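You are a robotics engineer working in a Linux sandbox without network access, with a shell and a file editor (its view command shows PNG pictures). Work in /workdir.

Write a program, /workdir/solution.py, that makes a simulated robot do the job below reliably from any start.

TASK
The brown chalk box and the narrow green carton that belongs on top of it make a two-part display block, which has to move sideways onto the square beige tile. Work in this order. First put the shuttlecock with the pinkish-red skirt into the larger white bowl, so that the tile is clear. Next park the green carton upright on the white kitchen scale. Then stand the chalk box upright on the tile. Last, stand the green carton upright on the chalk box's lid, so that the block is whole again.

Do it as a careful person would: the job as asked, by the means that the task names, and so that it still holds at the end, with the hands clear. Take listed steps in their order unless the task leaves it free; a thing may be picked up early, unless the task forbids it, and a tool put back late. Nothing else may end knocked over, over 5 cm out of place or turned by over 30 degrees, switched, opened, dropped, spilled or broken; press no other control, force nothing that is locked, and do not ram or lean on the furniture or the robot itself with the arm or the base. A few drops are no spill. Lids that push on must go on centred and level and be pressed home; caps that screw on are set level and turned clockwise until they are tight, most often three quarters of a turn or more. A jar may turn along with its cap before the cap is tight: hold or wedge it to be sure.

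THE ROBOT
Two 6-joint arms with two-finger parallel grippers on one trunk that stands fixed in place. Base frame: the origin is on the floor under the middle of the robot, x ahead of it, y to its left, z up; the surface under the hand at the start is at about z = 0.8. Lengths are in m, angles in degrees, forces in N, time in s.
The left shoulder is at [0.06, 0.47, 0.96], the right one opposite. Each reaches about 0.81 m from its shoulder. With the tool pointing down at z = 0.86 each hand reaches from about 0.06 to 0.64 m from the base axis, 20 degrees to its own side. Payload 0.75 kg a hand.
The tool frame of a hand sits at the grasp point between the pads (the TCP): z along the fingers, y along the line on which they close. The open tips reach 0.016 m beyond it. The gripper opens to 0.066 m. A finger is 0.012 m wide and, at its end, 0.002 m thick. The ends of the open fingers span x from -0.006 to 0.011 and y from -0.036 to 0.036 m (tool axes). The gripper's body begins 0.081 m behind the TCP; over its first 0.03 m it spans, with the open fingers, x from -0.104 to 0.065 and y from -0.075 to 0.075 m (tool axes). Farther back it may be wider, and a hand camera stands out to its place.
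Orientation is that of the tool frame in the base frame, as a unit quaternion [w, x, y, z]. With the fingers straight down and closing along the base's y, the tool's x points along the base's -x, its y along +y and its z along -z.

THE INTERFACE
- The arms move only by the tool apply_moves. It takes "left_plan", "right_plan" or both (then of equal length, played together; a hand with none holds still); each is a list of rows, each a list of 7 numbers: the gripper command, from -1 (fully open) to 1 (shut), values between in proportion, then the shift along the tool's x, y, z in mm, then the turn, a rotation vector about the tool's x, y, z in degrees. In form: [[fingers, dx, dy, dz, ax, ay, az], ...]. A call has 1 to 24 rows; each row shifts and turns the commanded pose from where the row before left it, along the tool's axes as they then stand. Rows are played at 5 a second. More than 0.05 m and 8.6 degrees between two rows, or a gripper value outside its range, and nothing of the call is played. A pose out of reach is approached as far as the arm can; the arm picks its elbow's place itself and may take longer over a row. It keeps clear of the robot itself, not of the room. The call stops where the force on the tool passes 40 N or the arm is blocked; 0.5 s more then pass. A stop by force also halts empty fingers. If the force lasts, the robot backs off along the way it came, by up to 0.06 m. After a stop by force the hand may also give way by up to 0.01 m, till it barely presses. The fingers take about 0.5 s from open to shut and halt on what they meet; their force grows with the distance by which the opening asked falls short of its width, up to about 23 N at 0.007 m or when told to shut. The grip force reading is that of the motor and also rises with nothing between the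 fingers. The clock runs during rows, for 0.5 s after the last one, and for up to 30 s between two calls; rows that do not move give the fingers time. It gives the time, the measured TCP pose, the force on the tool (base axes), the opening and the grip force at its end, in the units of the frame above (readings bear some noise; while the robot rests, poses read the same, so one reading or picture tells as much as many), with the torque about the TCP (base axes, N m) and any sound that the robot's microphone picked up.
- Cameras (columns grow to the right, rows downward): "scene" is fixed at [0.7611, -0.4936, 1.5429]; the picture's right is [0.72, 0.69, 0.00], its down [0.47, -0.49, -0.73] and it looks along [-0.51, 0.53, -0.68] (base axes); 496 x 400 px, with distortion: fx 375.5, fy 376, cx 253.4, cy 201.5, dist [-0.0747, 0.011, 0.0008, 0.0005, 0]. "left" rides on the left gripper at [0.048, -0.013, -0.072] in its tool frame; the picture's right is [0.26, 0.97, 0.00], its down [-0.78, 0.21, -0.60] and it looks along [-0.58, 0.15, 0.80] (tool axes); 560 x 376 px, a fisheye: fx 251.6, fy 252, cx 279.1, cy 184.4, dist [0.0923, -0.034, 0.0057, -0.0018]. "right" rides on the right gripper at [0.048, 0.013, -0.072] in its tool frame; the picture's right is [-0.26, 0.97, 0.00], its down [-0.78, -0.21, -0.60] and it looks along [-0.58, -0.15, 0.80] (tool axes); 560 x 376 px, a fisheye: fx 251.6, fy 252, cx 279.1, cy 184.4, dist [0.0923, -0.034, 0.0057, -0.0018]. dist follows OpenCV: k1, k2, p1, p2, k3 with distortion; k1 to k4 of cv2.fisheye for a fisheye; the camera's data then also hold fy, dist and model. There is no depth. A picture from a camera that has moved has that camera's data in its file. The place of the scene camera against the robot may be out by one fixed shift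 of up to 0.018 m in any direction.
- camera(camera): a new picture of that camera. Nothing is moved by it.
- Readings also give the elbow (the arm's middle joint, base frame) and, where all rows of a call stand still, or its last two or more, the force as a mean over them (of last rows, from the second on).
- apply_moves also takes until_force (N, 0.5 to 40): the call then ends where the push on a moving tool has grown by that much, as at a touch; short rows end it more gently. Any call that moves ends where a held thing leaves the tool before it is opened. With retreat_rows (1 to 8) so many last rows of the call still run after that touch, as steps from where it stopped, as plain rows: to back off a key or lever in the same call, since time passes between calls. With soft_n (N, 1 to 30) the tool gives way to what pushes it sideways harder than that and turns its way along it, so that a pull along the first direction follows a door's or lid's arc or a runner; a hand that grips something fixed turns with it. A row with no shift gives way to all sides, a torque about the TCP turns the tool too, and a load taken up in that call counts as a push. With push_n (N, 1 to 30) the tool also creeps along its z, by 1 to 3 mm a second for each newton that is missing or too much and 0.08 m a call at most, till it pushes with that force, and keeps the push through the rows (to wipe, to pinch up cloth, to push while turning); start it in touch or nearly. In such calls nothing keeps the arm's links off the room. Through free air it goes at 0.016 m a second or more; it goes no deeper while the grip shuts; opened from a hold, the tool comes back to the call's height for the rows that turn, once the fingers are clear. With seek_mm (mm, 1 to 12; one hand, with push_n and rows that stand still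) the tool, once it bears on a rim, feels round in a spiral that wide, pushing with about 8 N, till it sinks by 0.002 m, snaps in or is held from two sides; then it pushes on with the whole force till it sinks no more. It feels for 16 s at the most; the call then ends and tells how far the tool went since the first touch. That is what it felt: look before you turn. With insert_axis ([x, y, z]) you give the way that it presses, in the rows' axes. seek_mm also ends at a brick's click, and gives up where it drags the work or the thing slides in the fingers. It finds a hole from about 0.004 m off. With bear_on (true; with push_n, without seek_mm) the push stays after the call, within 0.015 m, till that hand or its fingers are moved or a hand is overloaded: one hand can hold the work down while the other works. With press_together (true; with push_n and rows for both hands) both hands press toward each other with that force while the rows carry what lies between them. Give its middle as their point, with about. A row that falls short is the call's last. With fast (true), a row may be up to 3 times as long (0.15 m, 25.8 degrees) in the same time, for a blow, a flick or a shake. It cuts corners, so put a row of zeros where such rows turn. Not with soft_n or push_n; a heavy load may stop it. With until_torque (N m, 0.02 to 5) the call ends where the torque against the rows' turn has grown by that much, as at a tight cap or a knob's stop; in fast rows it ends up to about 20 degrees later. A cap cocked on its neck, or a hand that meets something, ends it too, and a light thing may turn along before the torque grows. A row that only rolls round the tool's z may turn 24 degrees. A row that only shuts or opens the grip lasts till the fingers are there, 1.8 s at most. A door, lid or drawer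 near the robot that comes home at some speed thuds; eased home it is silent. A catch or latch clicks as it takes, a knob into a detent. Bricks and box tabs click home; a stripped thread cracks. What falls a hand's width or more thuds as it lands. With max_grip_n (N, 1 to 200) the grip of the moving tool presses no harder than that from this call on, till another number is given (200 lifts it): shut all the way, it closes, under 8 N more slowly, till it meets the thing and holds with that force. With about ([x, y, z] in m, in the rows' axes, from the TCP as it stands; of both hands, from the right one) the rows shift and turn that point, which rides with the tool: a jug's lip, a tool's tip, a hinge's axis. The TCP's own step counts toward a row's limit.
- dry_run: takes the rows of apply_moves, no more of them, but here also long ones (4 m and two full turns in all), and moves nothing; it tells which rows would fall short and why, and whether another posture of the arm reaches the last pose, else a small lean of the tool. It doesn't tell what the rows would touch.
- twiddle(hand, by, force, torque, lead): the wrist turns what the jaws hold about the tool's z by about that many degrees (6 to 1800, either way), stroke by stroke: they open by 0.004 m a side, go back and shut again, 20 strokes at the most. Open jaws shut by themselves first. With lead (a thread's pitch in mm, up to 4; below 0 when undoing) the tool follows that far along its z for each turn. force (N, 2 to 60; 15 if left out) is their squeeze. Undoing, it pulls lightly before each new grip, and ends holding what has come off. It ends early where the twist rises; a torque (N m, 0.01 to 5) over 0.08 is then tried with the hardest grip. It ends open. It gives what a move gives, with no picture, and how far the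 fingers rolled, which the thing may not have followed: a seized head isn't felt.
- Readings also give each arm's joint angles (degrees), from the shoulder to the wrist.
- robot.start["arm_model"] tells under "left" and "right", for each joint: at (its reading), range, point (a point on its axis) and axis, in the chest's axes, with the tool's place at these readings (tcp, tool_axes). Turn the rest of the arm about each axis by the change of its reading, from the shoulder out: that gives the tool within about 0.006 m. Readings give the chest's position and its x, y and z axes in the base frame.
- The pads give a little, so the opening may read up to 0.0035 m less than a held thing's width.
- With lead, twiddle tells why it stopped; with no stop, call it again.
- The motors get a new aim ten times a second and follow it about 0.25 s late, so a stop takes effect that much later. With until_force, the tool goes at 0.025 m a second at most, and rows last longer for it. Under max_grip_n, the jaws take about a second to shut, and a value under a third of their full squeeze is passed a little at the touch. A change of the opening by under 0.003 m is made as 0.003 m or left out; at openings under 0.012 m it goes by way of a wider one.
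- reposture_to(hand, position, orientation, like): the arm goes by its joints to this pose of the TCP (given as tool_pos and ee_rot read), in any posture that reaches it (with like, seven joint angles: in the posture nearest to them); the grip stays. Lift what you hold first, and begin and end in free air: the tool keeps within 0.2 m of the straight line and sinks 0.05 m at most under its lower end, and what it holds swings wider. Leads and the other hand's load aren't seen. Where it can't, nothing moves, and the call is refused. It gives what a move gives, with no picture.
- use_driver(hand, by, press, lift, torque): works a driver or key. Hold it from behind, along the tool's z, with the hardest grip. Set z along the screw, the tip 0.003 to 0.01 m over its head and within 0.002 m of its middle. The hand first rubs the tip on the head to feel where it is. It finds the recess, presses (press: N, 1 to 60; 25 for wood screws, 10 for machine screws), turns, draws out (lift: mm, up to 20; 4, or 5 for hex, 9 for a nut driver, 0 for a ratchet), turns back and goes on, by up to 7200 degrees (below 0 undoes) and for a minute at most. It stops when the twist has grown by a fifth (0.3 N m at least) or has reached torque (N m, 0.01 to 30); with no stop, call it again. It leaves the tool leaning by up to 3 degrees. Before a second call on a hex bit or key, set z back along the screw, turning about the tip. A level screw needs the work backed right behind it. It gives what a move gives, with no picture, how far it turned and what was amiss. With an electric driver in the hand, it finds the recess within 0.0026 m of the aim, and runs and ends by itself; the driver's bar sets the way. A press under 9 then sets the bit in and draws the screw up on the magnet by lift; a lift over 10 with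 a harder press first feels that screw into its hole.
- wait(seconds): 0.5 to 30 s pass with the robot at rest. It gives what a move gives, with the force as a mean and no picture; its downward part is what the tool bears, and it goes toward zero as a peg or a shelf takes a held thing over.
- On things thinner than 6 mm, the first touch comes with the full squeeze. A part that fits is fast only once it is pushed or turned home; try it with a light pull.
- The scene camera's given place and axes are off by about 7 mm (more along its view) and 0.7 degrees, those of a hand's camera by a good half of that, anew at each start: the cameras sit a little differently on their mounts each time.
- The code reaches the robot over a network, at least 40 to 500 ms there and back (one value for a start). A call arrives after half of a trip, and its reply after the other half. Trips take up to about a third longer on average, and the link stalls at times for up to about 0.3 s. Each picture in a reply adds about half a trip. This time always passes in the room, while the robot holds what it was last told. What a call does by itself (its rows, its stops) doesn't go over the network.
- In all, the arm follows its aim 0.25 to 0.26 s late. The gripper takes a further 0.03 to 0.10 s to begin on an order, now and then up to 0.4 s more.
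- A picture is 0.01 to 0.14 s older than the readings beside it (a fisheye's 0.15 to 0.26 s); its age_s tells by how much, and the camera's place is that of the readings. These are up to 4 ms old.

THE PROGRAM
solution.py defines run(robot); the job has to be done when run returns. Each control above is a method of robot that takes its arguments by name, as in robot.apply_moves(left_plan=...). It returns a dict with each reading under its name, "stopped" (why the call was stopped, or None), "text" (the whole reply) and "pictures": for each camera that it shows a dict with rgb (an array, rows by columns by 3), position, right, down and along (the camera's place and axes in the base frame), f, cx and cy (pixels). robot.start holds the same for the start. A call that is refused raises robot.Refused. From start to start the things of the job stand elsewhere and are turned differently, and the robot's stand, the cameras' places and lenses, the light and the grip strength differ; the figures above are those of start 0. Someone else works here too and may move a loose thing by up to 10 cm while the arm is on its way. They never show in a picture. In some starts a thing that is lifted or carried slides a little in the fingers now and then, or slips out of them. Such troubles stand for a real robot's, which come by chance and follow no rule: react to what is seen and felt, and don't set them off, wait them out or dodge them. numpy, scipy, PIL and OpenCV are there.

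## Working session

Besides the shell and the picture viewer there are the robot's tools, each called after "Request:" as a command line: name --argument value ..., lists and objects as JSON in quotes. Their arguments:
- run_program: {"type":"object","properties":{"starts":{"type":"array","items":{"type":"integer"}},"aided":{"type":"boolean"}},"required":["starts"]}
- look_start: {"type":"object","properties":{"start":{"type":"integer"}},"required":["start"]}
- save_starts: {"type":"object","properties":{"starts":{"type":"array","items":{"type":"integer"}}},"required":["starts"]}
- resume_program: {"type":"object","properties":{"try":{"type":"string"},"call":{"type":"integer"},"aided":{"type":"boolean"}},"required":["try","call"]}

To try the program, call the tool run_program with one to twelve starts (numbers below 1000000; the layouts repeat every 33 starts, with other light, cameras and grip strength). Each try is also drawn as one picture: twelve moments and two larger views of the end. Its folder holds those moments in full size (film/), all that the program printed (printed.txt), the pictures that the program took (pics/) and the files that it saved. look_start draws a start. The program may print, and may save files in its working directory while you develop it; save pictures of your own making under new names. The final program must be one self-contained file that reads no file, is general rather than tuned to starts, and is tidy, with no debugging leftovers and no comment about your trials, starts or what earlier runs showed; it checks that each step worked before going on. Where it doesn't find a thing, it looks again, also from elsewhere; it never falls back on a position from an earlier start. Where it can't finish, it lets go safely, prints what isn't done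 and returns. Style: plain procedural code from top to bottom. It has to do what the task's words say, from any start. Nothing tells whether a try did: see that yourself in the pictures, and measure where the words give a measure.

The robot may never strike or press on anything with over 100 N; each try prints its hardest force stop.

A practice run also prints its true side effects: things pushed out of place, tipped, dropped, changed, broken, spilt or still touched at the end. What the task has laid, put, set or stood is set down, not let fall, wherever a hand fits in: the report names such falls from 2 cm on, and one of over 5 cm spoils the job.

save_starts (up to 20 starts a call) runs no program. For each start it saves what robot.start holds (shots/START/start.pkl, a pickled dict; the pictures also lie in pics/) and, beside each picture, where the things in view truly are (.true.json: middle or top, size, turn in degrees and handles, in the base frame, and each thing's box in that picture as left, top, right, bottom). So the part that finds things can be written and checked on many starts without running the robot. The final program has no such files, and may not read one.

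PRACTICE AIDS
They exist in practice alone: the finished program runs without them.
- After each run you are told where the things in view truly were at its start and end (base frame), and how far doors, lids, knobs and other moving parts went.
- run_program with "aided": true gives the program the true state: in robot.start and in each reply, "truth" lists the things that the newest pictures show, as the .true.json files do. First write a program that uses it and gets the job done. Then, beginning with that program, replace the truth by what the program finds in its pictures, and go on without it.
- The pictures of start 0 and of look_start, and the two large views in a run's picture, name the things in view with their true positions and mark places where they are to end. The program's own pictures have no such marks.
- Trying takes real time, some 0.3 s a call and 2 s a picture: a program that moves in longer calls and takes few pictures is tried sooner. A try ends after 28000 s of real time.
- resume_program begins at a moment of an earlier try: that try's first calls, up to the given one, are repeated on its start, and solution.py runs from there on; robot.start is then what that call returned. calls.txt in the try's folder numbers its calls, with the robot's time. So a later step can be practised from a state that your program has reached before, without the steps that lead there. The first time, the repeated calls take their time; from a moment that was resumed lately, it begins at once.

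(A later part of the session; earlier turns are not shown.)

```bash
cd /workdir && ls && cat build.sh && awk 'length>120' vision.py job.py | head && wc -l vision.py job.py && cat vision.py
```

```text
asides.py
build.sh
core.py
dbg.py
debug_tail.py
e1.py
e2.py
e3.py
e4.py
e5.py
e6.py
e7.py
ev.py
ex.py
ex2.py
ex3.py
ex4.py
ex5.py
ex6.py
ex7.py
exp1.py
fin.py
geo.py
inject.py
inject2.py
inject3.py
job.py
job_013.py
k2.py
kin.py
lg.sh
mont.py
neg.py
occ.py
old_aided.py
pics
rp.py
runs
shots
slides.py
solution.py
st.py
start0
summ.py
t1.py
v
var.pkl
var.py
variants.py
vision.py
vision_013.py
vision_v1.py
vl.py
vlog.py
zoom.py
#!/bin/bash
cd /workdir
cat vision.py job.py > core.py
if [ "$1" = final ]; then cp core.py solution.py; else cat core.py debug_tail.py > solution.py; fi
python3 -c "import solution" && wc -l solution.py
  404 vision.py
  508 job.py
  912 total
"""Clear the tile and move the two-part display block onto it.

The right hand puts the shuttlecock into the bowl and then serves as a camera; the left hand moves carton and box.
Things are found by fitting their shapes to the colours and edges in the hand cameras' pictures. Each fit also tells
how the hand truly leans from its readings.
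"""
import cv2
import numpy as np
from scipy.spatial.transform import Rotation

UP = np.array([0.0, 0.0, 1.0])
TABLE_Z = 0.8
TILE_Z = TABLE_Z + 0.012
SCALE_Z = TABLE_Z + 0.018
BOX_HEIGHT = 0.118
OPENING = 0.066
SHOULDERS = {"left": [0.06, 0.47, 0.96], "right": [0.06, -0.47, 0.96]}
WRIST = 0.2  # from the wrist to the grasp point
EASY_REACH, FULL_REACH = 0.545, 0.578  # from the shoulder to the wrist
GRIP_FORCE = 15
ATTEMPTS = 4
SLIDE = 0.075  # room kept under a carried thing, which may slide down in the fingers
PARKING_ANGLE = -45  # the hand's heading over the scale, from the line that leads out from the shoulder

# Tool position, heading, tilt and the middle of the table area that is searched from there.
VIEWPOINTS = {
    "left": [([0.18, 0.24, 1.2], -15, 15, [0.40, 0.22]), ([0.24, 0.10, 1.17], -25, 15, [0.40, 0.03]),
             ([0.26, 0.42, 1.15], -25, 15, [0.42, 0.33])],
    "right": [([0.20, -0.18, 1.17], 15, 15, [0.38, -0.17]), ([0.24, -0.11, 1.14], 30, 15, [0.39, 0.0]),
              ([0.28, -0.36, 1.12], 25, 10, [0.40, -0.30])],
}

# height: of the grip above the base; depth: below the top; widths: of a good grip; period: of the headings that serve;
# play: sideways error allowed before the fingers go down; stations: places to look from, behind and above the top.
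GRASPS = {
    "shuttlecock": {"height": 0.023, "depth": 0.012, "widths": (0.02, 0.04), "play": 0.008, "period": 180,
                    "stations": [(0.03, 0.115), (0.005, 0.045)]},
    "carton": {"height": 0.082, "depth": 0.055, "widths": (0.033, 0.05), "play": 0.005, "period": 90,
               "stations": [(0.10, 0.07), (0.04, 0.05), (0.015, 0.033)]},
    "box": {"height": 0.093, "depth": 0.025, "widths": (0.053, 0.063), "play": 0.0011, "period": 180,
            "stations": [(0.09, 0.095), (0.0, 0.07), (0.0, 0.047), (0.0, 0.027)]},
}

CAMERA_ON_HAND = {"left": [0.048, -0.013, -0.0725], "right": [0.048, 0.013, -0.0725]}
# Outline of one open finger in tool axes: outer edge, tip, inner edge.
FINGER = np.array([[13.0, 45.9, -8.0], [8.0, 35.4, 16.8], [8.0, 33.0, 16.8],
                   [-1.7, 33.0, 16.8], [-15.0, 36.7, -20.0]]) / 1000

# Log(red / green) and log(blue / green) of each material, less those of the table.
COLOURS = {"table": (0.02, -0.01), "brown": (0.08, -0.23), "green": (-0.19, -0.13),
           "white": (-0.15, 0.12), "mint": (-0.28, 0.07), "orange": (0.15, -0.7), "red": (0.7, 0.25)}


def turn(vector):
    return Rotation.from_rotvec(vector).as_matrix()


def unit(v):
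    return v / (np.linalg.norm(v, axis=-1, keepdims=True) + 1e-12)


def rectangle(length, width, radius=0.0):
    angles = np.radians([0, 30, 60, 90] if radius else [45])
    points = []
    for k, (sx, sy) in enumerate([(1, 1), (-1, 1), (-1, -1), (1, -1)]):
        for a in angles + k * np.pi / 2:
            points.append([sx * (length / 2 - radius) + radius * np.cos(a),
                           sy * (width / 2 - radius) + radius * np.sin(a), 0.0])
    return np.array(points)


def solid(outline, profile, rotation=np.eye(3), shift=(0, 0, 0)):
    """Samples of a solid made of rings: the outline, scaled, at each (height, scale) of the profile.

    edges holds point, direction and both face normals; faces holds point and normal times area.
    """
    profile = [(profile[0][0], 1e-3)] + profile + [(profile[-1][0], 1e-3)]
    rings = np.array([outline * scale + height * UP for height, scale in profile])
    following = np.roll(rings, -1, 1)
    normals = unit(np.cross(following[1:] - rings[:-1], rings[1:] - following[:-1]))
    edges, faces = [], []
    for k, i in np.ndindex(normals.shape[:2]):
        a, b, c, d, normal = rings[k, i], following[k, i], rings[k + 1, i], following[k + 1, i], normals[k, i]
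        for start, end, other in [(a, c, normals[k, i - 1]), (a, b, normals[max(k - 1, 0), i])]:
            if normal @ other < 0.999:
                count = max(1, round(np.linalg.norm(end - start) / 0.004))
                edges += [(start + (end - start) * (j + 0.5) / count, unit(end - start), normal, other)
                          for j in range(count)]
        m, n = (int(np.ceil(np.linalg.norm(e) / 0.05)) for e in (b + d - a - c, c + d - a - b))
        for s, t in (np.array(list(np.ndindex(2 * m, n))) + 0.5) / [2 * m, n]:
            p, q = a + (b - a) * s, c + (d - c) * s
            area = np.linalg.norm(np.cross((b - a) * (1 - t) + (d - c) * t, q - p)) / (2 * m * n)
            faces.append((p + (q - p) * t, normal * area))
    edges, faces = np.array(edges) @ rotation.T, np.array(faces) @ rotation.T
    edges[:, 0] += shift
    faces[:, 0] += shift
    return {"edges": edges, "faces": faces, "creases": len(outline) == 4}


def block(length, width, height, radius=0.0):
    return dict(solid(rectangle(length, width, radius), [(0, 1), (height, 1)]), size=(length, width, height))


def circle(count):
    angles = np.arange(count) * 2 * np.pi / count
    return np.stack([np.cos(angles), np.sin(angles), 0 * angles], 1)


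# Each origin is the middle of the base; the shuttlecock's lies under its cork, with x towards the tip.
# colours: its own; hiders: those of things that may be in front of it; period: of its symmetry; least: fit accepted.
SHAPES = {
    "box": dict(block(0.130, 0.060, BOX_HEIGHT),
                colours=["brown"], hiders=["green", "orange", "mint", "red"], period=180, least=0.7),
    "carton": dict(block(0.046, 0.040, 0.137),
                   colours=["green", "orange"], hiders=[], period=180, least=0.75),
    "tile": dict(block(0.120, 0.120, TILE_Z - TABLE_Z),
                 colours=["table", "white"], hiders=["red", "brown"], period=90, least=0.97),
    "scale": dict(block(0.220, 0.170, SCALE_Z - TABLE_Z, 0.018),
                  colours=["white"], hiders=["brown", "green"], period=180, least=0.7),
    "bowl": dict(solid(circle(24), [(0, 0.034), (0.015, 0.051), (0.04, 0.066), (0.068, 0.075)]),
                 colours=["white"], hiders=["red"], period=1, least=0.85),
    "shuttlecock": dict(solid(circle(16), [(-0.069, 0.0265), (-0.0105, 0.013), (-0.01, 0.0165), (0.009, 0.0165),
                                           (0.017, 0.0143), (0.023, 0.008), (0.025, 0.002)],
                              turn([0, np.radians(95), 0]), (0, 0, 0.0175)),
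                        colours=["red"], hiders=[], period=360, least=0.75),
}


def pixels(picture, points):
    """Fisheye projection of points given in the camera's axes."""
    x, y, z = np.moveaxis(points, -1, 0)
    radius = np.hypot(x, y) + 1e-9
    angle = np.arctan2(radius, z)
    k1, k2, k3, k4 = (float(k) for k in picture["dist"])
    a2 = angle * angle
    scale = angle * (1 + a2 * (k1 + a2 * (k2 + a2 * (k3 + a2 * k4)))) / radius
    scale = np.where(angle < 1.3, scale, 10 / radius)
    return np.stack([picture["f"] * x * scale + picture["cx"], picture["fy"] * y * scale + picture["cy"]], -1)


def sample(image, at):
    """Image values at sub-pixel places, zero outside."""
    count = at.size // 2
    values = cv2.remap(image, np.resize(np.float32(at), (count // 200 + 1, 200, 2)), None, cv2.INTER_LINEAR)
    return values.reshape(-1, *image.shape[2:])[:count].reshape(at.shape[:-1] + image.shape[2:])


def chroma(logs):
    return np.dstack([logs[..., 0] - logs[..., 1], logs[..., 2] - logs[..., 1]])


def table_colour(picture):
    smooth = cv2.GaussianBlur(picture["rgb"].astype(np.float32), (0, 0), 1.0)
    tint = chroma(np.log(smooth + 15))
    beige = ((smooth[..., 0] > 120) & (smooth[..., 0] < 248) & (np.abs(tint[..., 0] - 0.2) < 0.16)
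             & (np.abs(tint[..., 1] + 0.16) < 0.16))
    return np.median(tint[beige], 0)


def materials(rgb, table):
    """Per-pixel share of each material, allowing for channels that are over-exposed."""
    logs = np.log(cv2.GaussianBlur(rgb.astype(np.float32), (0, 0), 0.8) + 15)
    tint, full = chroma(logs), np.float32(np.log(268))
    weights = {}
    for name, colour in COLOURS.items():
        u, v = np.float32(table + colour)
        green = logs[..., 2] - v
        expected = chroma(np.minimum(np.dstack([green + u, green, logs[..., 2]]), full))
        spread = {"red": 0.16, "orange": 0.08}.get(name, 0.045)
        weights[name] = (1 + (((tint - expected) / spread) ** 2).sum(2) / 4) ** -3
    light = logs.max(2)
    weights["white"] *= 2 * np.clip((light - np.log(125)) / 0.4, 0, 1)
    lit = np.clip((light - np.log(50)) / 0.3, 0, 1)
    return {name: w * lit for name, w in weights.items()}


def finger_mask(picture, axes, place, gap):
    """One where neither the hand's own fingers nor the lens rim are in the way."""
    rows, columns = np.indices(picture["rgb"].shape[:2])
    free = (np.hypot(columns - picture["cx"], rows - picture["cy"]) < 280).astype(np.uint8)
    root = [FINGER[1] + 3.0 * (FINGER[0] - FINGER[1]), [-0.02, 0.09, -0.05], FINGER[3] + 2.3 * (FINGER[4] - FINGER[3])]
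    ring = np.vstack([FINGER[3:0:-1], root]) - [0, (OPENING - gap) / 2, 0]
    ring = np.concatenate([np.linspace(a, b, 12) for a, b in zip(ring, np.roll(ring, -1, 0))])
    for side in (1, -1):
        cv2.fillPoly(free, [np.int32(pixels(picture, (ring * [1, side, 1] - place) @ axes))], 0)
    return cv2.erode(free, np.ones((5, 5), np.uint8), borderValue=0).astype(np.float32)


def make_view(picture, tcp, tool, gap, mount, table):
    """A hand picture with all that the fits need. mount: the camera's axes and place on the hand."""
    axes, place = mount
    smooth = cv2.GaussianBlur(picture["rgb"].astype(np.float32), (0, 0), 0.6)
    roots = np.sqrt(smooth + 10)
    contrast = np.dstack([roots.mean(2), 3 * (roots[..., 0] - roots[..., 1]), 3 * (roots[..., 2] - roots[..., 1])])
    return {"picture": picture, "tcp": tcp, "axes": tool @ axes, "offset": tool @ place, "contrast": contrast,
            "glare": np.float32(smooth[..., 1] > 250), "share": materials(picture["rgb"], table),
            "free": finger_mask(picture, axes, place, gap)}


def camera_pose(view, lean):
    return lean @ view["axes"], view["tcp"] + lean @ view["offset"]


def without(view, lean, name, pose):
    """The view with the part that a thing hides left out."""
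    axes, eye = camera_pose(view, lean)
    at = pixels(view["picture"], (SHAPES[name]["edges"][:, 0] @ pose["R"].T + pose["p"] - eye) @ axes)
    hull, free = cv2.convexHull(np.int32(at)), view["free"].copy()
    cv2.fillPoly(free, [hull], 0)
    cv2.polylines(free, [hull], True, 0, 7)
    return dict(view, free=free)


def aspect(view, name):
    """The view with evidence for one thing: towards 1 on its colours, -1 on others, 0 where it may be hidden."""
    shape, share = SHAPES[name], dict(view["share"])
    if name == "carton":
        share["brown"] = np.maximum(share["brown"] - share["green"], 0)  # the two look alike when over-exposed
    own, hiders, rest = (np.max([share[c] for c in names] + [0 * view["free"]], 0) for names in
                         (shape["colours"], shape["hiders"], set(COLOURS) - {*shape["colours"], *shape["hiders"]}))
    rest += 0.004
    seen = (own - rest) / (own + rest + np.maximum(hiders - np.maximum(own, rest), 0))
    if name == "shuttlecock":
        seen = cv2.morphologyEx(seen, cv2.MORPH_CLOSE, cv2.getStructuringElement(cv2.MORPH_ELLIPSE, (13, 13)))
    return dict(view, name=name, seen=seen * view["free"])


def find_mount(picture, axes, place):
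    """The camera's true place on the hand, from the outline of the open fingers."""
    bright = cv2.GaussianBlur(picture["rgb"].max(2).astype(np.float32), (0, 0), 0.7)
    points, ahead = [], []
    for side in (1, -1):
        corners = FINGER * [1, side, 1]
        for i, first, last, count in [(0, 0.1, 0.85, 12), (2, 0.25, 0.75, 6), (3, 0.05, 0.7, 12)]:
            points += [corners[i] + s * (corners[i + 1] - corners[i]) for s in np.linspace(first, last, count)]
            ahead += [0.001 * side * unit(corners[i + 1] - corners[i])] * count
    points, ahead = np.array(points), np.array(ahead)
    at = pixels(picture, (points - place) @ axes)
    normals = unit(pixels(picture, (points + ahead - place) @ axes) - at)[:, ::-1] * [-1, 1]
    grid = np.stack(np.meshgrid(*[np.arange(-6, 7)] * 3), -1).reshape(-1, 3)
    for spacing, width in [(0.002, 4.0), (0.0005, 1.5), (0.00012, 0.7)]:
        places = place + spacing * grid
        at = pixels(picture, (points - places[:, None]) @ axes)
        steps = sample(bright, at + width * normals) - sample(bright, at - width * normals)
        place = places[np.sqrt(steps.clip(0)).sum(1).argmax()]
    return place


def edge_field(view, blur):
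    """Sharp edges as doubled-angle vectors of their normals, spread over blur pixels."""
    smooth = cv2.GaussianBlur(view["contrast"], (0, 0), 0.9)
    smooth -= cv2.GaussianBlur(smooth, (0, 0), 4.0)
    gx, gy = (cv2.Sobel(smooth, cv2.CV_32F, dx, 1 - dx) / 8 for dx in (1, 0))
    field = np.dstack([(gx * gx - gy * gy).sum(2), 2 * (gx * gy).sum(2)])
    power = np.linalg.norm(field, axis=2)
    field *= (view["free"] / (cv2.dilate(power, np.ones((9, 9), np.uint8)) + 0.012))[..., None]
    field = cv2.GaussianBlur(field, (0, 0), blur) * blur
    return field / np.maximum(np.linalg.norm(field, axis=2, keepdims=True), 1)


def coverage(view, lean, places, rotation):
    """For each place: the mean evidence within the thing's outline there, and the share of it in view.

    Glare may take the colour from a lid, so there it hardly counts against the thing.
    """
    axes, eye = camera_pose(view, lean)
    faces = SHAPES[view["name"]]["faces"]
    points, normals = np.float32(np.moveaxis(faces @ rotation.T @ axes, 1, 0))
    rays = np.float32((places - eye) @ axes)[:, None] + points
    areas = np.maximum(-np.einsum("pij,ij->pi", rays, normals), 0) / np.einsum("pij,pij->pi", rays, rays) ** 1.5
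    areas /= areas.sum(1, keepdims=True) + 1e-9
    at = pixels(view["picture"], rays)
    floor = np.where((unit(faces[:, 1])[:, 2] > 0.9) & (view["name"] in ("box", "carton")), -0.1, -1)
    return (areas * np.maximum(sample(view["seen"], at), floor)).sum(1), (areas * sample(view["free"], at)).sum(1)


def outline_score(view, lean, field, places, rotation):
    """For each place: how well the picture's edges follow the thing's outline, and how much of its colour spills."""
    axes, eye = camera_pose(view, lean)
    shape = SHAPES[view["name"]]
    edges = shape["edges"][::len(shape["edges"]) // 110 + 1]
    points, along, first, second = np.float32(np.moveaxis(edges @ rotation.T @ axes, 1, 0))
    rays = np.float32((places - eye) @ axes)[:, None] + points
    outline = np.einsum("pij,ij->pi", rays, first) * np.einsum("pij,ij->pi", rays, second) < 0
    place, edge = np.nonzero(outline)
    at = pixels(view["picture"], rays[outline])
    tx, ty = unit(pixels(view["picture"], rays[outline] + 0.002 * along[edge]) - at).T
    found = sample(field, at)
    follow = found[:, 0] * (ty * ty - tx * tx) - found[:, 1] * 2 * tx * ty
    away = unit(np.cross(rays[outline], along[edge]))
    away *= np.sign((away * (first + second)[edge]).sum(1, keepdims=True))
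    spill = sample(view["seen"], pixels(view["picture"], unit(rays[outline]) + 0.025 * away)).clip(0)
    spill *= "table" not in shape["colours"]
    return (np.bincount(place, values, len(places)) / (outline.sum(1) + 1) for values in (follow, spill))


def match_edges(view, lean, place, rotation, reach):
    """Seek the picture's edges within reach pixels of the thing's visible edges."""
    axes, eye = camera_pose(view, lean)
    shape = SHAPES[view["name"]]
    points, along, first, second = np.moveaxis(shape["edges"] @ rotation.T, 1, 0)
    points = points + place
    facing = np.array([(unit(eye - points) * n).sum(1) for n in (first, second)])
    outline = (facing.max(0) > 0) & (facing.min(0) < 0.04)
    keep = outline | ((facing.min(0) > 0.15) & shape["creases"])
    at = pixels(view["picture"], (points - eye) @ axes)
    keep &= sample(view["free"], at) > 0.99
    if keep.sum() < 5:
        return None
    points, along, at, outline, away = points[keep], along[keep], at[keep], outline[keep], (first + second)[keep]
    slopes = np.stack([pixels(view["picture"], (points + 1e-5 * e - eye) @ axes) - at for e in np.eye(3)], 2) / 1e-5
    tangents = unit(np.einsum("nij,nj->ni", slopes, along))
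    normals = tangents[:, ::-1] * [1, -1]
    normals *= np.sign(np.einsum("ni,nij,nj->n", normals, slopes, away))[:, None]
    offsets = np.arange(-reach - 3, reach + 3.1, 0.5)
    lines = at[:, None] + normals[:, None] * offsets[:, None]
    profile = np.mean([sample(view["contrast"], lines + s * tangents[:, None]) for s in (-2, 0, 2)], 0)
    inside, free = sample(view["seen"], lines), sample(view["free"], lines)
    step = np.linalg.norm(profile[:, 8:-4] - profile[:, 4:-8], axis=2)
    step *= np.minimum(free[:, :-12], free[:, 12:]) > 0.99
    by_colour = outline[:, None] & ("table" not in shape["colours"])
    floor = 0.25 + 0.3 * sample(view["glare"], lines[:, :-12])
    strength = np.sqrt(step) * np.where(by_colour, np.clip((inside[:, :-12] - inside[:, 12:]) / 2, floor, 1), 0.6)
    offsets = offsets[6:-6]
    peak = np.zeros(step.shape, bool)
    peak[:, 1:-1] = (step[:, 1:-1] >= step[:, :-2]) & (step[:, 1:-1] > step[:, 2:]) & (step[:, 1:-1] > 0.15)
    best = np.argmax(strength * peak * np.exp(-0.5 * (offsets / reach) ** 2), 1).clip(1, len(offsets) - 2)
    rows = np.arange(len(best))
    before, top, after = (step[rows, best + k] for k in (-1, 0, 1))
    miss = offsets[best] + 0.25 * (before - after) / np.minimum(before - 2 * top + after, -1e-6) * peak[rows, best]
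    trust = np.minimum(strength[rows, best] / 0.6, 1) * peak[rows, best]
    blank = profile[..., 0].min(1) > np.sqrt(255)
    return points, np.einsum("ni,nij->nj", normals, slopes), miss, trust, blank


def refine(view, lean, lean_slack, pose, level):
    """Fit a pose and the hand's lean to the picture's edges.

    A pose has a place p and axes R. It keeps upright and near the level, less strictly if it is held.
    """
    place, axes, fitted, edges, strain = pose["p"], pose["R"], lean, 0.0, 0.0
    lift, tilt = (0.012, 0.06) if pose.get("held") else (0.005, 0.002)
    stiffness = np.array([np.radians(lean_slack)] * 3 + [0.03, 0.03, lift, tilt, tilt, 0.3]) ** -2
    for reach in (12, 12, 8, 8, 5, 5, 3, 3, 2):
        found = match_edges(view, fitted, place, axes, reach)
        if found is None:
            break
        points, slopes, miss, trust, blank = found
        rates = np.hstack([-np.cross(points - view["tcp"], slopes), slopes, np.cross(points - place, slopes)])
        weights = trust / (1 + (2.5 * miss / reach) ** 2) / max(1.5, reach / 2) ** 2
        drift = [*Rotation.from_matrix(fitted @ lean.T).as_rotvec(), 0, 0, place[2] - level, *np.cross(UP, axes[:, 2])]
        change = np.linalg.solve(rates.T @ (rates * weights[:, None]) + np.diag(stiffness),
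                                 rates.T @ (weights * miss) - stiffness * drift)
        fitted, place, axes = turn(change[:3]) @ fitted, place + change[3:6], turn(change[6:]) @ axes
        edges = float(np.mean(np.maximum(trust * (np.abs(miss) < 1.3), 0.5 * blank)))
        strain = float(stiffness @ np.square(drift))
    fill, shown = (float(value[0]) for value in coverage(view, fitted, place[None], axes))
    return dict(pose, p=place, R=axes, lean=fitted, shown=shown, edges=edges, strain=strain, fill=fill / (shown + 1e-6))


def fittest(poses):
    return max(poses, key=lambda pose: pose["merit"])


def search(view, lean, lean_slack, guess, radius):
    """The best fit of a thing within radius of a guess. A fit next to the guess is preferred."""
    shape = SHAPES[view["name"]]
    steps = np.arange(-radius, radius + 1e-6, 0.01)
    places = guess["p"] + np.array([[x, y, 0] for x in steps for y in steps if np.hypot(x, y) < radius + 0.005])
    middle = guess["p"] + UP * shape["faces"][:, 0, 2].mean()
    field = edge_field(view, min(1.5 / np.linalg.norm(middle - camera_pose(view, lean)[1]), 10.0))
    soft = dict(view, seen=cv2.GaussianBlur(view["seen"], (0, 0), 2.0))
    rotations = [turn(UP * np.radians(yaw)) for yaw in range(0, shape["period"], 10)]
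    scores = []
    for rotation in rotations:
        follow, spill = outline_score(soft, lean, field, places, rotation)
        scores.append(coverage(soft, lean, places, rotation)[0] + follow - 0.6 * spill)
    scores = np.array(scores)

    def fit(start, start_lean):
        pose = refine(view, start_lean, lean_slack, start, guess["p"][2])
        _, spill = outline_score(view, pose["lean"], field, pose["p"][None], pose["R"])
        off = np.linalg.norm(pose["p"] - guess["p"])
        bonus, enough = (0.1, 0.13) if off < 0.025 else (0.0, 0.3)
        unlikely = 3 * max(Rotation.from_matrix(pose["lean"]).magnitude() - 0.14, 0) + 10 * max(off - radius - 0.01, 0)
        unlikely += guess.get("held", False) and abs(pose["R"][:, 0] @ guess["R"][:, 0]) < 0.8
        evidence = pose["edges"] + 0.4 * min(pose["fill"], 0.55) - 0.4 * spill[0]
        pose["match"] = evidence * min(pose["shown"] / enough, 1) + bonus - unlikely
        pose["merit"] = pose["match"] + 0.5 * pose["shown"] - min(0.012 * pose["strain"], 0.2)
        return pose

    fits = [fit(guess, lean)]
    for _ in range(10):
        k, i = np.unravel_index(scores.argmax(), scores.shape)
        fits.append(fit(dict(guess, p=places[i], R=rotations[k]), lean))
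        scores[np.ix_(np.arange(k - 1, k + 2) % len(scores), np.linalg.norm(places - places[i], axis=1) < 0.016)] = -9
    best = fittest(fits)
    fits += [fit(dict(best, R=turn(UP * np.radians(yaw)) @ best["R"]), best["lean"]) for yaw in (-12, 0, 12, 90)]
    best = fittest(fits)
    sight = unit(best["p"] + UP * shape["faces"][:, 0, 2].max() - camera_pose(view, best["lean"])[1])
    fits += [fit(dict(best, p=best["p"] + depth * sight), best["lean"]) for depth in (-0.02, -0.01, 0.01, 0.02)]
    best = fittest(fits)
    fits += [fit(dict(best, p=best["p"] + 0.012 * way), lean) for way in circle(4) @ best["R"].T]
    return fittest(fits)
```

```bash
cd /workdir && cat job.py
```

```text
def tool_axes(heading, tilt):
    """Fingers down, leaning by tilt towards heading and closing across it."""
    return Rotation.from_euler("ZY", [heading, 180 - tilt], degrees=True).as_matrix()


def direction(heading):
    return np.array([np.cos(np.radians(heading)), np.sin(np.radians(heading)), 0.0])


def bearing(vector):
    return np.degrees(np.arctan2(vector[1], vector[0]))


def nearest(angle, wish, period):
    """The angle, give or take whole periods, that is nearest to wish."""
    return wish + (angle - wish + period / 2) % period - period / 2


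def flat(vector):
    return np.linalg.norm(vector[:2])


def upright(place, heading=0.0):
    return {"p": np.array(place, float), "R": turn(UP * np.radians(heading))}


def picture_axes(picture):
    return Rotation.from_matrix(np.array([picture["right"], picture["down"], picture["along"]], float).T).as_matrix()


def read(arm, name):
    return np.array(arm["reply"][arm["side"] + "_" + name], float)


def tcp(arm):
    return read(arm, "tool_pos")


def read_axes(arm):
    return Rotation.from_quat(np.roll(read(arm, "ee_rot"), -1)).as_matrix()


def outward(arm, place):
    return bearing(place - arm["shoulder"])


def holding(arm):
    return arm["load"] is not None and read(arm, "finger_gap") > arm["load"]["gap"] - 0.008


def held_pose(arm):
    tool = arm["lean"] @ read_axes(arm)
    return {"p": tcp(arm) + tool @ arm["load"]["p"], "R": tool @ arm["load"]["R"], "held": True}


def make_arm(robot, side, known, lost):
    """All that is kept about one arm.

    aim: the commanded axes; lean: how the hand truly leans from its readings.
    Both arms share known, the last pose of each thing, and lost, the things that have to be searched for.
    """
    arm = {"robot": robot, "side": side, "known": known, "lost": lost, "reply": robot.start,
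           "shoulder": np.array(SHOULDERS[side]), "grip": -1.0, "lean": np.eye(3), "load": None}
    picture = robot.start["pictures"][side]
    arm["aim"] = read_axes(arm)
    axes = arm["aim"].T @ picture_axes(picture)
    arm["given place"] = (picture["position"] - tcp(arm)) @ arm["aim"]
    arm["mount"] = axes, find_mount(picture, axes, np.array(CAMERA_ON_HAND[side]))
    arm["table"] = table_colour(picture)
    return arm


def move(arm, shift, rotation=None, step=0.025, rest=0):
    """Shift the commanded pose along the base's axes and turn it to rotation."""
    start = arm["aim"]
    arm["aim"] = start if rotation is None else rotation
    swing = Rotation.from_matrix(start.T @ arm["aim"]).as_rotvec()
    count = int(np.ceil(max(1, np.linalg.norm(shift) / step, np.degrees(np.linalg.norm(swing)) / 6)))
    rows = [[*(1000 * shift @ start @ turn(swing * i / count) / count), *np.degrees(swing / count)]
            for i in range(count)]
    rows = [[float(v) for v in [arm["grip"], *row]] for row in rows + [[0] * 6] * rest]
    for i in range(0, len(rows), 24):
        arm["reply"] = arm["robot"].apply_moves(**{arm["side"] + "_plan": rows[i:i + 24]}, max_grip_n=GRIP_FORCE)
        if arm["reply"]["stopped"]:
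            break
    if arm["reply"]["stopped"] or Rotation.from_matrix(arm["aim"].T @ read_axes(arm)).magnitude() > 0.15:
        arm["aim"] = read_axes(arm)
        raise RuntimeError(arm["reply"]["stopped"] or "the arm has fallen short")


def stretch(arm, position, rotation):
    return np.linalg.norm(position - WRIST * rotation[:, 2] - arm["shoulder"])


def least_tilt(arm, floor, goals):
    """The least tilt from floor on with which the arm easily reaches each (position, heading), or else the best one."""
    def excess(tilt):
        return max(EASY_REACH, *(stretch(arm, position, tool_axes(heading, tilt)) for position, heading in goals))

    return min(range(floor, 52, 2), key=lambda tilt: excess(tilt) + 0.0007 * tilt)


def within_reach(arm, position, rotation):
    position = np.array(position, float)
    while stretch(arm, position, rotation) > FULL_REACH and flat(position - arm["shoulder"]) > 0.2:
        position -= 0.002 * direction(outward(arm, position))
    return position


def go(arm, position, heading, tilt, step=0.025):
    """Move to a pose, or as near to it as the arm reaches, allowing for the hand's lean."""
    rotation = arm["lean"].T @ tool_axes(heading, tilt)
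    position = within_reach(arm, position, rotation)
    now = nearest(bearing(arm["aim"][:, 1]) - 90, outward(arm, tcp(arm)), 360)
    then = nearest(heading, outward(arm, position), 360)
    if abs(then - now) > 130:
        move(arm, (position - tcp(arm)) / 2, tool_axes((now + then) / 2, tilt), step)
    move(arm, position - tcp(arm), rotation, step, rest=1)
    if np.linalg.norm(position - tcp(arm)) > 0.03:
        move(arm, position - tcp(arm), rest=1)


def rise(arm, height):
    """Go up until the tool is at least at this height."""
    for _ in range(3):
        if tcp(arm)[2] < height:
            move(arm, within_reach(arm, [*tcp(arm)[:2], height + 0.012], arm["aim"]) - tcp(arm), step=0.015)


def withdraw(arm):
    """Go up and back towards the shoulder, out of the other arm's way."""
    rise(arm, max(1.1, tcp(arm)[2] + 0.02))
    spare = flat(tcp(arm) - arm["shoulder"]) - 0.36
    if spare > 0.02:
        move(arm, -spare * direction(outward(arm, tcp(arm))), step=0.02)


def look(arm):
    picture = arm["robot"].camera(camera=arm["side"])["pictures"][arm["side"]]
    tool = picture_axes(picture) @ arm["mount"][0].T
    view = make_view(picture, picture["position"] - tool @ arm["given place"], tool, float(read(arm, "finger_gap")),
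                     arm["mount"], arm["table"])
    return without(view, arm["lean"], arm["load"]["name"], held_pose(arm)) if holding(arm) else view


def find(arm, view, name, guesses, radius, slack):
    """The pose of a thing that is seen within radius of a guess, or None. slack: degrees that the lean may change."""
    if name == "tile":
        view = without(view, arm["lean"], "bowl", arm["known"]["bowl"])
    view = aspect(view, name)
    pose = fittest(search(view, arm["lean"], slack, guess, radius) for guess in guesses)
    return pose if pose["match"] > SHAPES[name]["least"] else None


def remember(arm, name, pose):
    arm["known"][name], arm["lean"] = pose, pose["lean"]
    arm["lost"].discard(name)


def observe(arm, name, slack=2.0, view=None):
    """Whether a thing is seen around where it last was."""
    pose = find(arm, view or look(arm), name, [arm["known"][name]], 0.12, slack)
    arm["lost"].add(name)
    if pose:
        remember(arm, name, pose)
    return pose is not None


def home_in(arm, name, side_angle, floor_tilt, goals):
    """Come down over a thing, looking at each station. Gives the point to grip, the heading and the tilt."""
    grasp, known = GRASPS[name], arm["known"]
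    stage, nudges, heading = 0, 0, None
    for _ in range(20):
        point = known[name]["p"] + UP * grasp["height"]
        if heading is None:
            heading = nearest(bearing(known[name]["R"][:, 0]), outward(arm, point) + side_angle, grasp["period"])
            tilt = least_tilt(arm, floor_tilt, [(point + UP * (grasp["depth"] + 0.035), heading), *goals])
        back, height = grasp["stations"][stage]
        station = point + UP * (grasp["depth"] + height) - back * direction(heading)
        if nudges:
            station[2] = max(station[2] - 0.004, tcp(arm)[2] - 0.002)
        go(arm, station, heading, tilt if stage else min(tilt, 30))
        if not observe(arm, name, 2.0 if stage < 2 else 1.0):
            if stage == 0:
                raise RuntimeError(f"the {name} is not where it was")
            stage, nudges = 0, 0
            continue
        moved = known[name]["p"] + UP * grasp["height"] - point
        turned = nearest(bearing(known[name]["R"][:, 0]) - heading, 0, grasp["period"])
        point, heading = point + moved, heading + turned
        if flat(moved) > (0.012 if stage > 1 else 0.035) or abs(turned) > 15:
            stage, nudges, heading = 0, 0, None
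        elif stage < len(grasp["stations"]) - 1:
            stage += 1
        elif abs((point - tcp(arm)) @ direction(heading + 90)) < grasp["play"] and abs(turned) < 6:
            return point, heading - turned, tilt
        else:
            stage, nudges = (stage, nudges + 1) if nudges < 3 else (1, 0)
    raise RuntimeError(f"the hand does not settle over the {name}")


def enter(arm, name, point):
    """Lower the open fingers past the thing's top in short steps. Gives whether they got by without meeting it."""
    for height in (0.018, 0.011, 0.004):
        goal = point + UP * (GRASPS[name]["depth"] + height)
        move(arm, goal - tcp(arm), step=0.006)
        if tcp(arm)[2] > goal[2] + 0.003 and read(arm, "wrist_force")[2] > 11:
            rise(arm, goal[2] + 0.045)
            return False
    move(arm, point - tcp(arm), step=0.01)
    return True


def take(arm, name, side_angle, floor_tilt, goals=()):
    """Grip a thing from above, with a tilt that also reaches the goals, and lift it."""
    arm["grip"], arm["load"] = -1.0, None
    for _ in range(3):
        point, heading, tilt = home_in(arm, name, side_angle, floor_tilt, goals)
        if enter(arm, name, point):
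            break
    else:
        raise RuntimeError(f"a finger keeps meeting the top of the {name}")
    arm["grip"] = 1.0
    move(arm, 0 * UP, rest=2)
    gap, (least, most) = read(arm, "finger_gap"), GRASPS[name]["widths"]
    if not least < gap < most:
        raise RuntimeError(f"the fingers have missed the {name}")
    pose, tool = arm["known"][name], tool_axes(heading, tilt)
    lengthwise = nearest(heading, bearing(pose["R"][:, 0]), 180) + 90 * (name == "carton" and gap > 0.0412)
    arm["load"] = {"name": name, "p": (pose["p"] - tcp(arm)) @ tool * [1, 0, 1], "heading": heading, "tilt": tilt,
                   "R": tool.T @ turn(UP * np.radians(lengthwise)), "from": pose["p"], "gap": gap}
    arm["lost"].add(name)
    rise(arm, tcp(arm)[2] + 0.04)


def carry(arm, base, heading):
    """Bring the base of the held thing to a place."""
    load = arm["load"]
    go(arm, base - tool_axes(heading, load["tilt"]) @ load["p"], heading, load["tilt"], step=0.02)
    if not holding(arm):
        raise RuntimeError(f"the {load['name']} has slipped out")


def lift_to(arm, level):
    rise(arm, tcp(arm)[2] + level - held_pose(arm)["p"][2])


def hover(arm, name, spot, heading, asides, height):
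    """Bring the held thing over spot(pose) of another thing, and give that spot.

    The load hides much of what is under it, so the first look is from aside, and so is a second one in case of doubt.
    """
    known, over, doubted, misses = arm["known"], False, False, 0
    for _ in range(9):
        carry(arm, spot(known[name]) + (UP * height if over else asides[misses]), heading)
        seen = observe(arm, name)
        if over and (seen or doubted) and flat(spot(known[name]) - held_pose(arm)["p"]) < 0.018:
            return spot(known[name])
        if seen or over:
            over, doubted, misses = seen or doubted, doubted or not seen, 0
        elif misses + 1 < len(asides):
            misses += 1
        else:
            raise RuntimeError(f"the {name} is not where it was")
    raise RuntimeError(f"the hand does not settle over the {name}")


def let_go(arm, place, opening=-1.0):
    """Leave the held thing at a place and draw the fingers back out: from the box level, lest they lift its lid."""
    name = arm["load"]["name"]
    remember(arm, name, dict(upright(place, bearing(held_pose(arm)["R"][:, 0])), lean=arm["lean"]))
    arm["grip"], arm["load"] = opening, None
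    move(arm, 0 * UP, rest=2)
    back = -arm["aim"][:, 2]
    move(arm, 0.1 * unit(back * [1, 1, 0]) if name == "box" else (GRASPS[name]["depth"] + 0.06) * back, step=0.012)
    arm["grip"] = -1.0


def set_down(arm, base, place):
    """Lower the held thing from base to place and let go. It may hang low in the fingers, so feel all the way."""
    shift = place - base
    level, firm = tcp(arm)[2] + shift[2], 18
    move(arm, shift * [1, 1, 0] - 0.004 * UP)
    for _ in range(int(-shift[2] / 0.004) + 12):
        push = read(arm, "wrist_force")[2]
        near = tcp(arm)[2] < level + 0.01
        if push > (firm if near else 18):
            break
        if not near:
            firm = np.clip(push + 6, 9, 18)
        move(arm, -0.004 * UP)
    else:
        raise RuntimeError(f"the {arm['load']['name']} finds nothing to stand on")
    move(arm, (push - 5) / 2000 * UP)
    let_go(arm, place)


def put_back(arm):
    """Set down what is still held where it was taken."""
    if holding(arm):
        place, heading = arm["load"]["from"], arm["load"]["heading"]
        carry(arm, place + UP * max(held_pose(arm)["p"][2] - place[2], SLIDE), heading)
        carry(arm, place + UP * SLIDE, heading)
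        set_down(arm, held_pose(arm)["p"], place)
        withdraw(arm)


def survey(arm, name, levels, attempt):
    """If a thing is lost, look for it on these levels from one viewpoint after another, with an empty hand."""
    viewpoints = VIEWPOINTS[arm["side"]]
    for index in range(attempt, attempt + len(viewpoints)):
        if name not in arm["lost"]:
            return
        put_back(arm)
        position, heading, tilt, middle = viewpoints[index % len(viewpoints)]
        if np.linalg.norm(position - tcp(arm)) > 0.03:
            rise(arm, 1.07)
            go(arm, position, heading, tilt)
        pose = find(arm, look(arm), name, [upright([*middle, z]) for z in levels], 0.24, 2.5)
        if pose:
            remember(arm, name, pose)
    if name in arm["lost"]:
        raise RuntimeError(f"the {name} is not to be seen")


def watch(right, left, name, levels, attempt):
    """Put the right hand where it sees a thing from the side that faces away from the left arm."""
    for index in range(4):
        survey(right, name, levels, attempt + index // 2)
        place = right["known"][name]["p"]
        heading = outward(left, place) + 148 - 12 * (attempt % 2)
        position = place * [1, 1, 0] - 0.22 * direction(heading) + 1.07 * UP
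        rise(right, 1.0)
        go(right, position, heading, 30)
        if observe(right, name) and flat(right["known"][name]["p"] - place) < 0.04:
            return
    raise RuntimeError(f"the {name} is not to be seen")


def stand_on(right, left, support, height):
    """Stand what the left hand holds on the middle of another thing, guided by the right hand's camera.

    The thing waits short of the support, where it hides none of it, and then goes over it.
    """
    known, name = left["known"], left["load"]["name"]
    offset, over, doubted = 0 * UP, False, False
    lift_to(left, known[support]["p"][2] + height + SLIDE - 0.01)
    for _ in range(9):
        before = known[support]["p"]
        goal = before + UP * height - offset
        heading = outward(left, goal)
        short = 0.11 * direction(heading)
        if support == "box":
            heading += np.clip(nearest(bearing(known[support]["R"][:, 0]) - heading, 0, 90), -20, 20)
        carry(left, goal + 0.04 * UP if over else goal + SLIDE * UP - short, heading)
        view, held = look(right), held_pose(left)
        guesses = [dict(held, p=held["p"] + offset - slide * UP) for slide in (0, 0.018, 0.036, 0.054)]
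        thing = find(right, view, name, guesses, 0.03 if over else 0.06, 0.3)
        if not thing:
            raise RuntimeError(f"the {name} is not seen in the hand")
        offset = thing["p"] - held["p"]
        seen = observe(right, support, 0.3, without(view, right["lean"], name, thing))
        if not seen and not over:
            raise RuntimeError(f"the {support} is not where it was")
        if flat(known[support]["p"] - before) > 0.06:
            raise RuntimeError(f"the {support} has been moved")
        place = known[support]["p"] + UP * height
        if over and (seen or doubted) and flat(place - thing["p"]) < 0.01:
            break
        over, doubted = seen or doubted, doubted or not seen
    else:
        raise RuntimeError(f"the {name} does not settle over the {support}")
    set_down(left, thing["p"], place)
    left["lost"].discard(support)
    withdraw(left)
    known[name] = upright(place, bearing(thing["R"][:, 0]))
    if not observe(right, name, 0.3) or flat(known[name]["p"] - known[support]["p"]) > 0.02:
        raise RuntimeError(f"the {name} does not stand on the {support}")


def shuttlecock_in_bowl(right, heading):
    """Whether the skirt's red shows inside the bowl."""
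    known = right["known"]
    go(right, known["bowl"]["p"] + 0.17 * UP - 0.02 * direction(heading), heading, 10)
    view = look(right)
    if not observe(right, "bowl", view=view):
        raise RuntimeError("the bowl is not where it was")
    axes, eye = camera_pose(view, right["lean"])
    inside = known["bowl"]["p"] + 0.03 * UP + np.concatenate([circle(16) * r for r in (0.008, 0.02, 0.032, 0.044)])
    at = pixels(view["picture"], (inside - eye) @ axes)
    return np.mean(sample(aspect(view, "shuttlecock")["seen"], at) > 0) > 0.15


def put_shuttlecock_in_bowl(right, left, attempt):
    known = right["known"]
    survey(right, "bowl", [TABLE_Z], attempt)
    if not holding(right):
        if attempt > 0 and shuttlecock_in_bowl(right, outward(right, known["bowl"]["p"])):
            return
        survey(right, "shuttlecock", [TILE_Z, TABLE_Z] if attempt else [TILE_Z], attempt)
        known.setdefault("tile", upright([*known["shuttlecock"]["p"][:2], TABLE_Z]))
        right["lost"].discard("tile")
        take(right, "shuttlecock", 0, 10)
    heading = right["load"]["heading"]
    to_cork = 0.024 * held_pose(right)["R"][:, 0]
    lift_to(right, TABLE_Z + 0.1)
    asides = [(0.025, 0.13, -0.16), (0.05, -0.16, -0.24)] @ tool_axes(heading, right["load"]["tilt"]).T
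    middle = hover(right, "bowl", lambda bowl: bowl["p"] + to_cork, heading, asides, 0.1)
    carry(right, middle + 0.05 * UP, heading)
    carry(right, middle + 0.019 * UP, heading)
    let_go(right, middle, -0.4)
    right["lost"].add("shuttlecock")
    if not shuttlecock_in_bowl(right, heading):
        raise RuntimeError("the shuttlecock is not in the bowl")


def pan(scale):
    """The middle of the scale's pan, which lies beyond its display."""
    return scale["p"] + 0.018 * scale["R"][:, 0] * np.sign(scale["R"][0, 0]) + UP * (SCALE_Z - TABLE_Z)


def park_carton_on_scale(right, left, attempt):
    known = left["known"]
    survey(left, "scale", [TABLE_Z], attempt)
    if not holding(left):
        if attempt == 0:
            survey(left, "box", [TABLE_Z], attempt)
            known["carton"] = upright([*known["box"]["p"][:2], TABLE_Z + BOX_HEIGHT], bearing(known["box"]["R"][:, 0]))
            left["lost"].discard("carton")
        survey(left, "carton", [TABLE_Z + BOX_HEIGHT, SCALE_Z, TABLE_Z], attempt)
        take(left, "carton", 0, 22)
    heading, tilt = outward(left, pan(known["scale"])) + PARKING_ANGLE, left["load"]["tilt"]
    aside = -0.08 * direction(heading)
    lift_to(left, TABLE_Z + BOX_HEIGHT + SLIDE - 0.01)
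    carry(left, pan(known["scale"]) + aside + UP * (held_pose(left)["p"][2] - SCALE_Z), heading)
    middle = hover(left, "scale", pan, heading, [aside + UP * (SLIDE + 0.02)], SLIDE)
    set_down(left, held_pose(left)["p"], middle)
    go(left, middle - 0.09 * direction(heading) + 0.2 * UP, heading, tilt)
    view = look(left)
    if not (observe(left, "carton", view=view)
            and observe(left, "scale", view=without(view, left["lean"], "carton", known["carton"]))
            and flat(known["carton"]["p"] - pan(known["scale"])) < 0.035):
        raise RuntimeError("the carton does not stand on the scale")


def stand_box_on_tile(right, left, attempt):
    known = left["known"]
    if attempt == 0:
        watch(right, left, "tile", [TABLE_Z], attempt)
    if not holding(left):
        survey(left, "box", [TABLE_Z, TILE_Z], attempt)
        rise(left, 1.01)
        goal = known["tile"]["p"] + UP * 0.16
        take(left, "box", 0, 22, [(goal, outward(left, goal))])
    if attempt > 0:
        withdraw(left)
        watch(right, left, "tile", [TABLE_Z], attempt)
    stand_on(right, left, "tile", TILE_Z - TABLE_Z)


def stand_carton_on_box(right, left, attempt):
    known = left["known"]
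    watch(right, left, "box", [TILE_Z], attempt)
    if not holding(left):
        survey(left, "carton", [SCALE_Z, TILE_Z + BOX_HEIGHT, TABLE_Z], attempt)
        rise(left, max(1.01, known["carton"]["p"][2] + 0.17))
        goal = known["box"]["p"] + UP * (BOX_HEIGHT + 0.14)
        parked = flat(known["carton"]["p"] - known["scale"]["p"]) < 0.1
        take(left, "carton", PARKING_ANGLE if parked else 0, 26, [(goal, outward(left, goal))])
    stand_on(right, left, "box", BOX_HEIGHT)


def back_off(arm):
    """After a mishap: open empty fingers and draw back."""
    move(arm, 0 * UP, rest=3)
    if not holding(arm):
        arm["grip"], arm["load"] = -1.0, None
        move(arm, 0 * UP, rest=2)
    withdraw(arm)


def tried(robot, action, *arguments):
    try:
        action(*arguments)
    except (RuntimeError, robot.Refused) as trouble:
        print(f"{action.__name__.replace('_', ' ')}: {trouble}")
        return False
    return True


def run(robot):
    known, lost = {}, set(SHAPES)
    right, left = (make_arm(robot, side, known, lost) for side in ("right", "left"))
    tried(robot, go, left, *VIEWPOINTS["left"][0][:3])
    steps = [put_shuttlecock_in_bowl, park_carton_on_scale, stand_box_on_tile, stand_carton_on_box]
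    for index, step in enumerate(steps):
        arm = left if index else right
        for attempt in range(ATTEMPTS):
            if tried(robot, step, right, left, attempt):
                break
            tried(robot, back_off, arm)
        else:
            tried(robot, put_back, arm)
            print("Not done:", ", ".join(step.__name__.replace("_", " ") for step in steps[index:]))
            return
    print("Done.")
```

```bash
cd /workdir && ./build.sh && cat debug_tail.py | head -80
```

```text
975 solution.py


# ---- DEBUG (not part of the final program) ----
import pickle as _pickle, copy as _copy, traceback as _tb, builtins as _b
np.set_printoptions(precision=1, suppress=True, linewidth=200)
_LOG, _T, _CTX, _LINES = [], {}, {"step": ""}, []
_NM = {"box": "chalk box", "carton": "gel carton", "tile": "swatch tile", "scale": "kitchen scale", "bowl": "mixing bowl", "shuttlecock": "pink shuttlecock"}
def _p(*a): _LINES.append(" ".join(str(x) for x in a))
def print(*a):
    _p("!!", *a); _b.print("#%d" % _CTX["n"], " ".join(str(x) for x in a)[:110])
def _i(v): return "[" + " ".join("%d" % round(x) for x in v) + "]"
def _note(r):
    for t in r.get("truth") or []:
        if "centre" in t and "yaw" in t:
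            old = _T.get(t["name"])
            if old is not None and t["name"] in _NM.values() and np.linalg.norm(np.subtract(old["centre"], t["centre"])) > 0.0025:
                _CTX["true"] = _CTX.get("true", "") + " {%s %s %.0f/%d}" % (t["name"].split()[-1][:6], _i(np.array(t["centre"]) * 1e3), t["yaw"], t["tilt"])
                if np.linalg.norm(np.subtract(old["centre"], t["centre"])) > 0.015 and _CTX.get("load") != t["name"]: print("JUMP", t["name"], old["centre"], old["yaw"], "->", t["centre"], t["yaw"], "tilt", t["tilt"])
            _T[t["name"]] = t
def _base(n):
    o = _T.get(_NM[n])
    if o is None: return None
    if n == "shuttlecock":
        return np.array(o["centre"]) + 0.022 * direction(o["yaw"] + 103) - 0.019 * UP, o["yaw"] + 103
    return np.array([*o["centre"][:2], o["foot_top_z"][0]]), o["yaw"] + (90 if n == "scale" else 0)
def _show(n, pose):
    b = _base(n)
    err = "" if b is None else "err %s %.0f" % (_i((pose["p"] - b[0]) * 1e3), nearest(bearing(pose["R"][:, 0]) - b[1], 0, SHAPES[n]["period"]))
    return "%s %s %.0f/%.0f e%.2f f%.2f sh%.2f m%.2f %s" % (n, _i(pose["p"] * 1e3), bearing(pose["R"][:, 0]), np.degrees(np.arccos(min(1, pose["R"][2, 2]))), pose["edges"], pose["fill"], pose["shown"], pose["match"], err)
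_move, _look, _find, _search, _run = move, look, find, search, run
def move(arm, shift, *a, **k):
    _CTX["load"] = arm["load"] and _NM[arm["load"]["name"]]
    try: _move(arm, shift, *a, **k)
    finally:
        _p(" mv", arm["side"][0], "#%d" % _CTX["n"], _i(shift * 1e3), "->", _i(read(arm, "tool_pos") * 1e3), "F", _i(read(arm, "wrist_force")), "g%.1f" % (1e3 * read(arm, "finger_gap")), "J", _i(read(arm, "joint angles")[3:]), "N%.0f" % read(arm, "grasp_force"), _CTX.pop("true", ""))
def look(arm):
    v = _look(arm)
    _CTX["look"] = {"side": arm["side"], "n": _CTX["n"], "picture": v["picture"], "tcp": v["tcp"], "tool": v["axes"] @ arm["mount"][0].T, "gap": float(read(arm, "finger_gap")), "mount": arm["mount"], "table": arm["table"], "T": dict(_T)}
    return v
def search(view, lean, slack, guess, radius):
    pose = _search(view, lean, slack, guess, radius)
    if _CTX["pose"] is None or pose["merit"] > _CTX["pose"]["merit"]: _CTX["pose"], _CTX["guess"] = pose, guess
    return pose
def find(arm, view, name, guesses, radius, slack):
    lean, _CTX["pose"] = arm["lean"], None
    pose = _find(arm, view, name, guesses, radius, slack)
    guess = _CTX["guess"]
    _LOG.append(dict(_CTX["look"], name=name, guess=guess, radius=radius, slack=slack, lean=lean, pose=_CTX["pose"], ok=pose is not None, free=np.packbits(view["free"] > 0.5)))
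    _p("FIND", len(_LOG) - 1, arm["side"][0], "r%.2f" % radius, "lean", Rotation.from_matrix(_CTX["pose"]["lean"]).as_rotvec(degrees=True)[:2], _show(name, _CTX["pose"]), "" if pose else "REJECTED")
    return pose
class _Proxy:
    def __init__(self, robot): self._r = robot; self.start = robot.start; self.Refused = robot.Refused; _CTX["n"] = 0; _note(robot.start)
    def __getattr__(self, name):
        def call(**k):
            r = getattr(self._r, name)(**k); _CTX["n"] += 1; _note(r)
            extra = [l for l in r.get("text", "").split("\n") if l and not l.startswith(("t:", "left_", "right_", "chest", "truth", "left joints allow", "right joints allow", "stops so far"))]
            if extra and name != "camera": _p("   TEXT", " | ".join(extra)[:200])
            return r
        return call
def run(robot):
    try: _run(_Proxy(robot))
    finally:
        _pickle.dump(_LOG, open("log.pkl", "wb")); open("log.txt", "w").write("\n".join(_LINES) + "\n")
```

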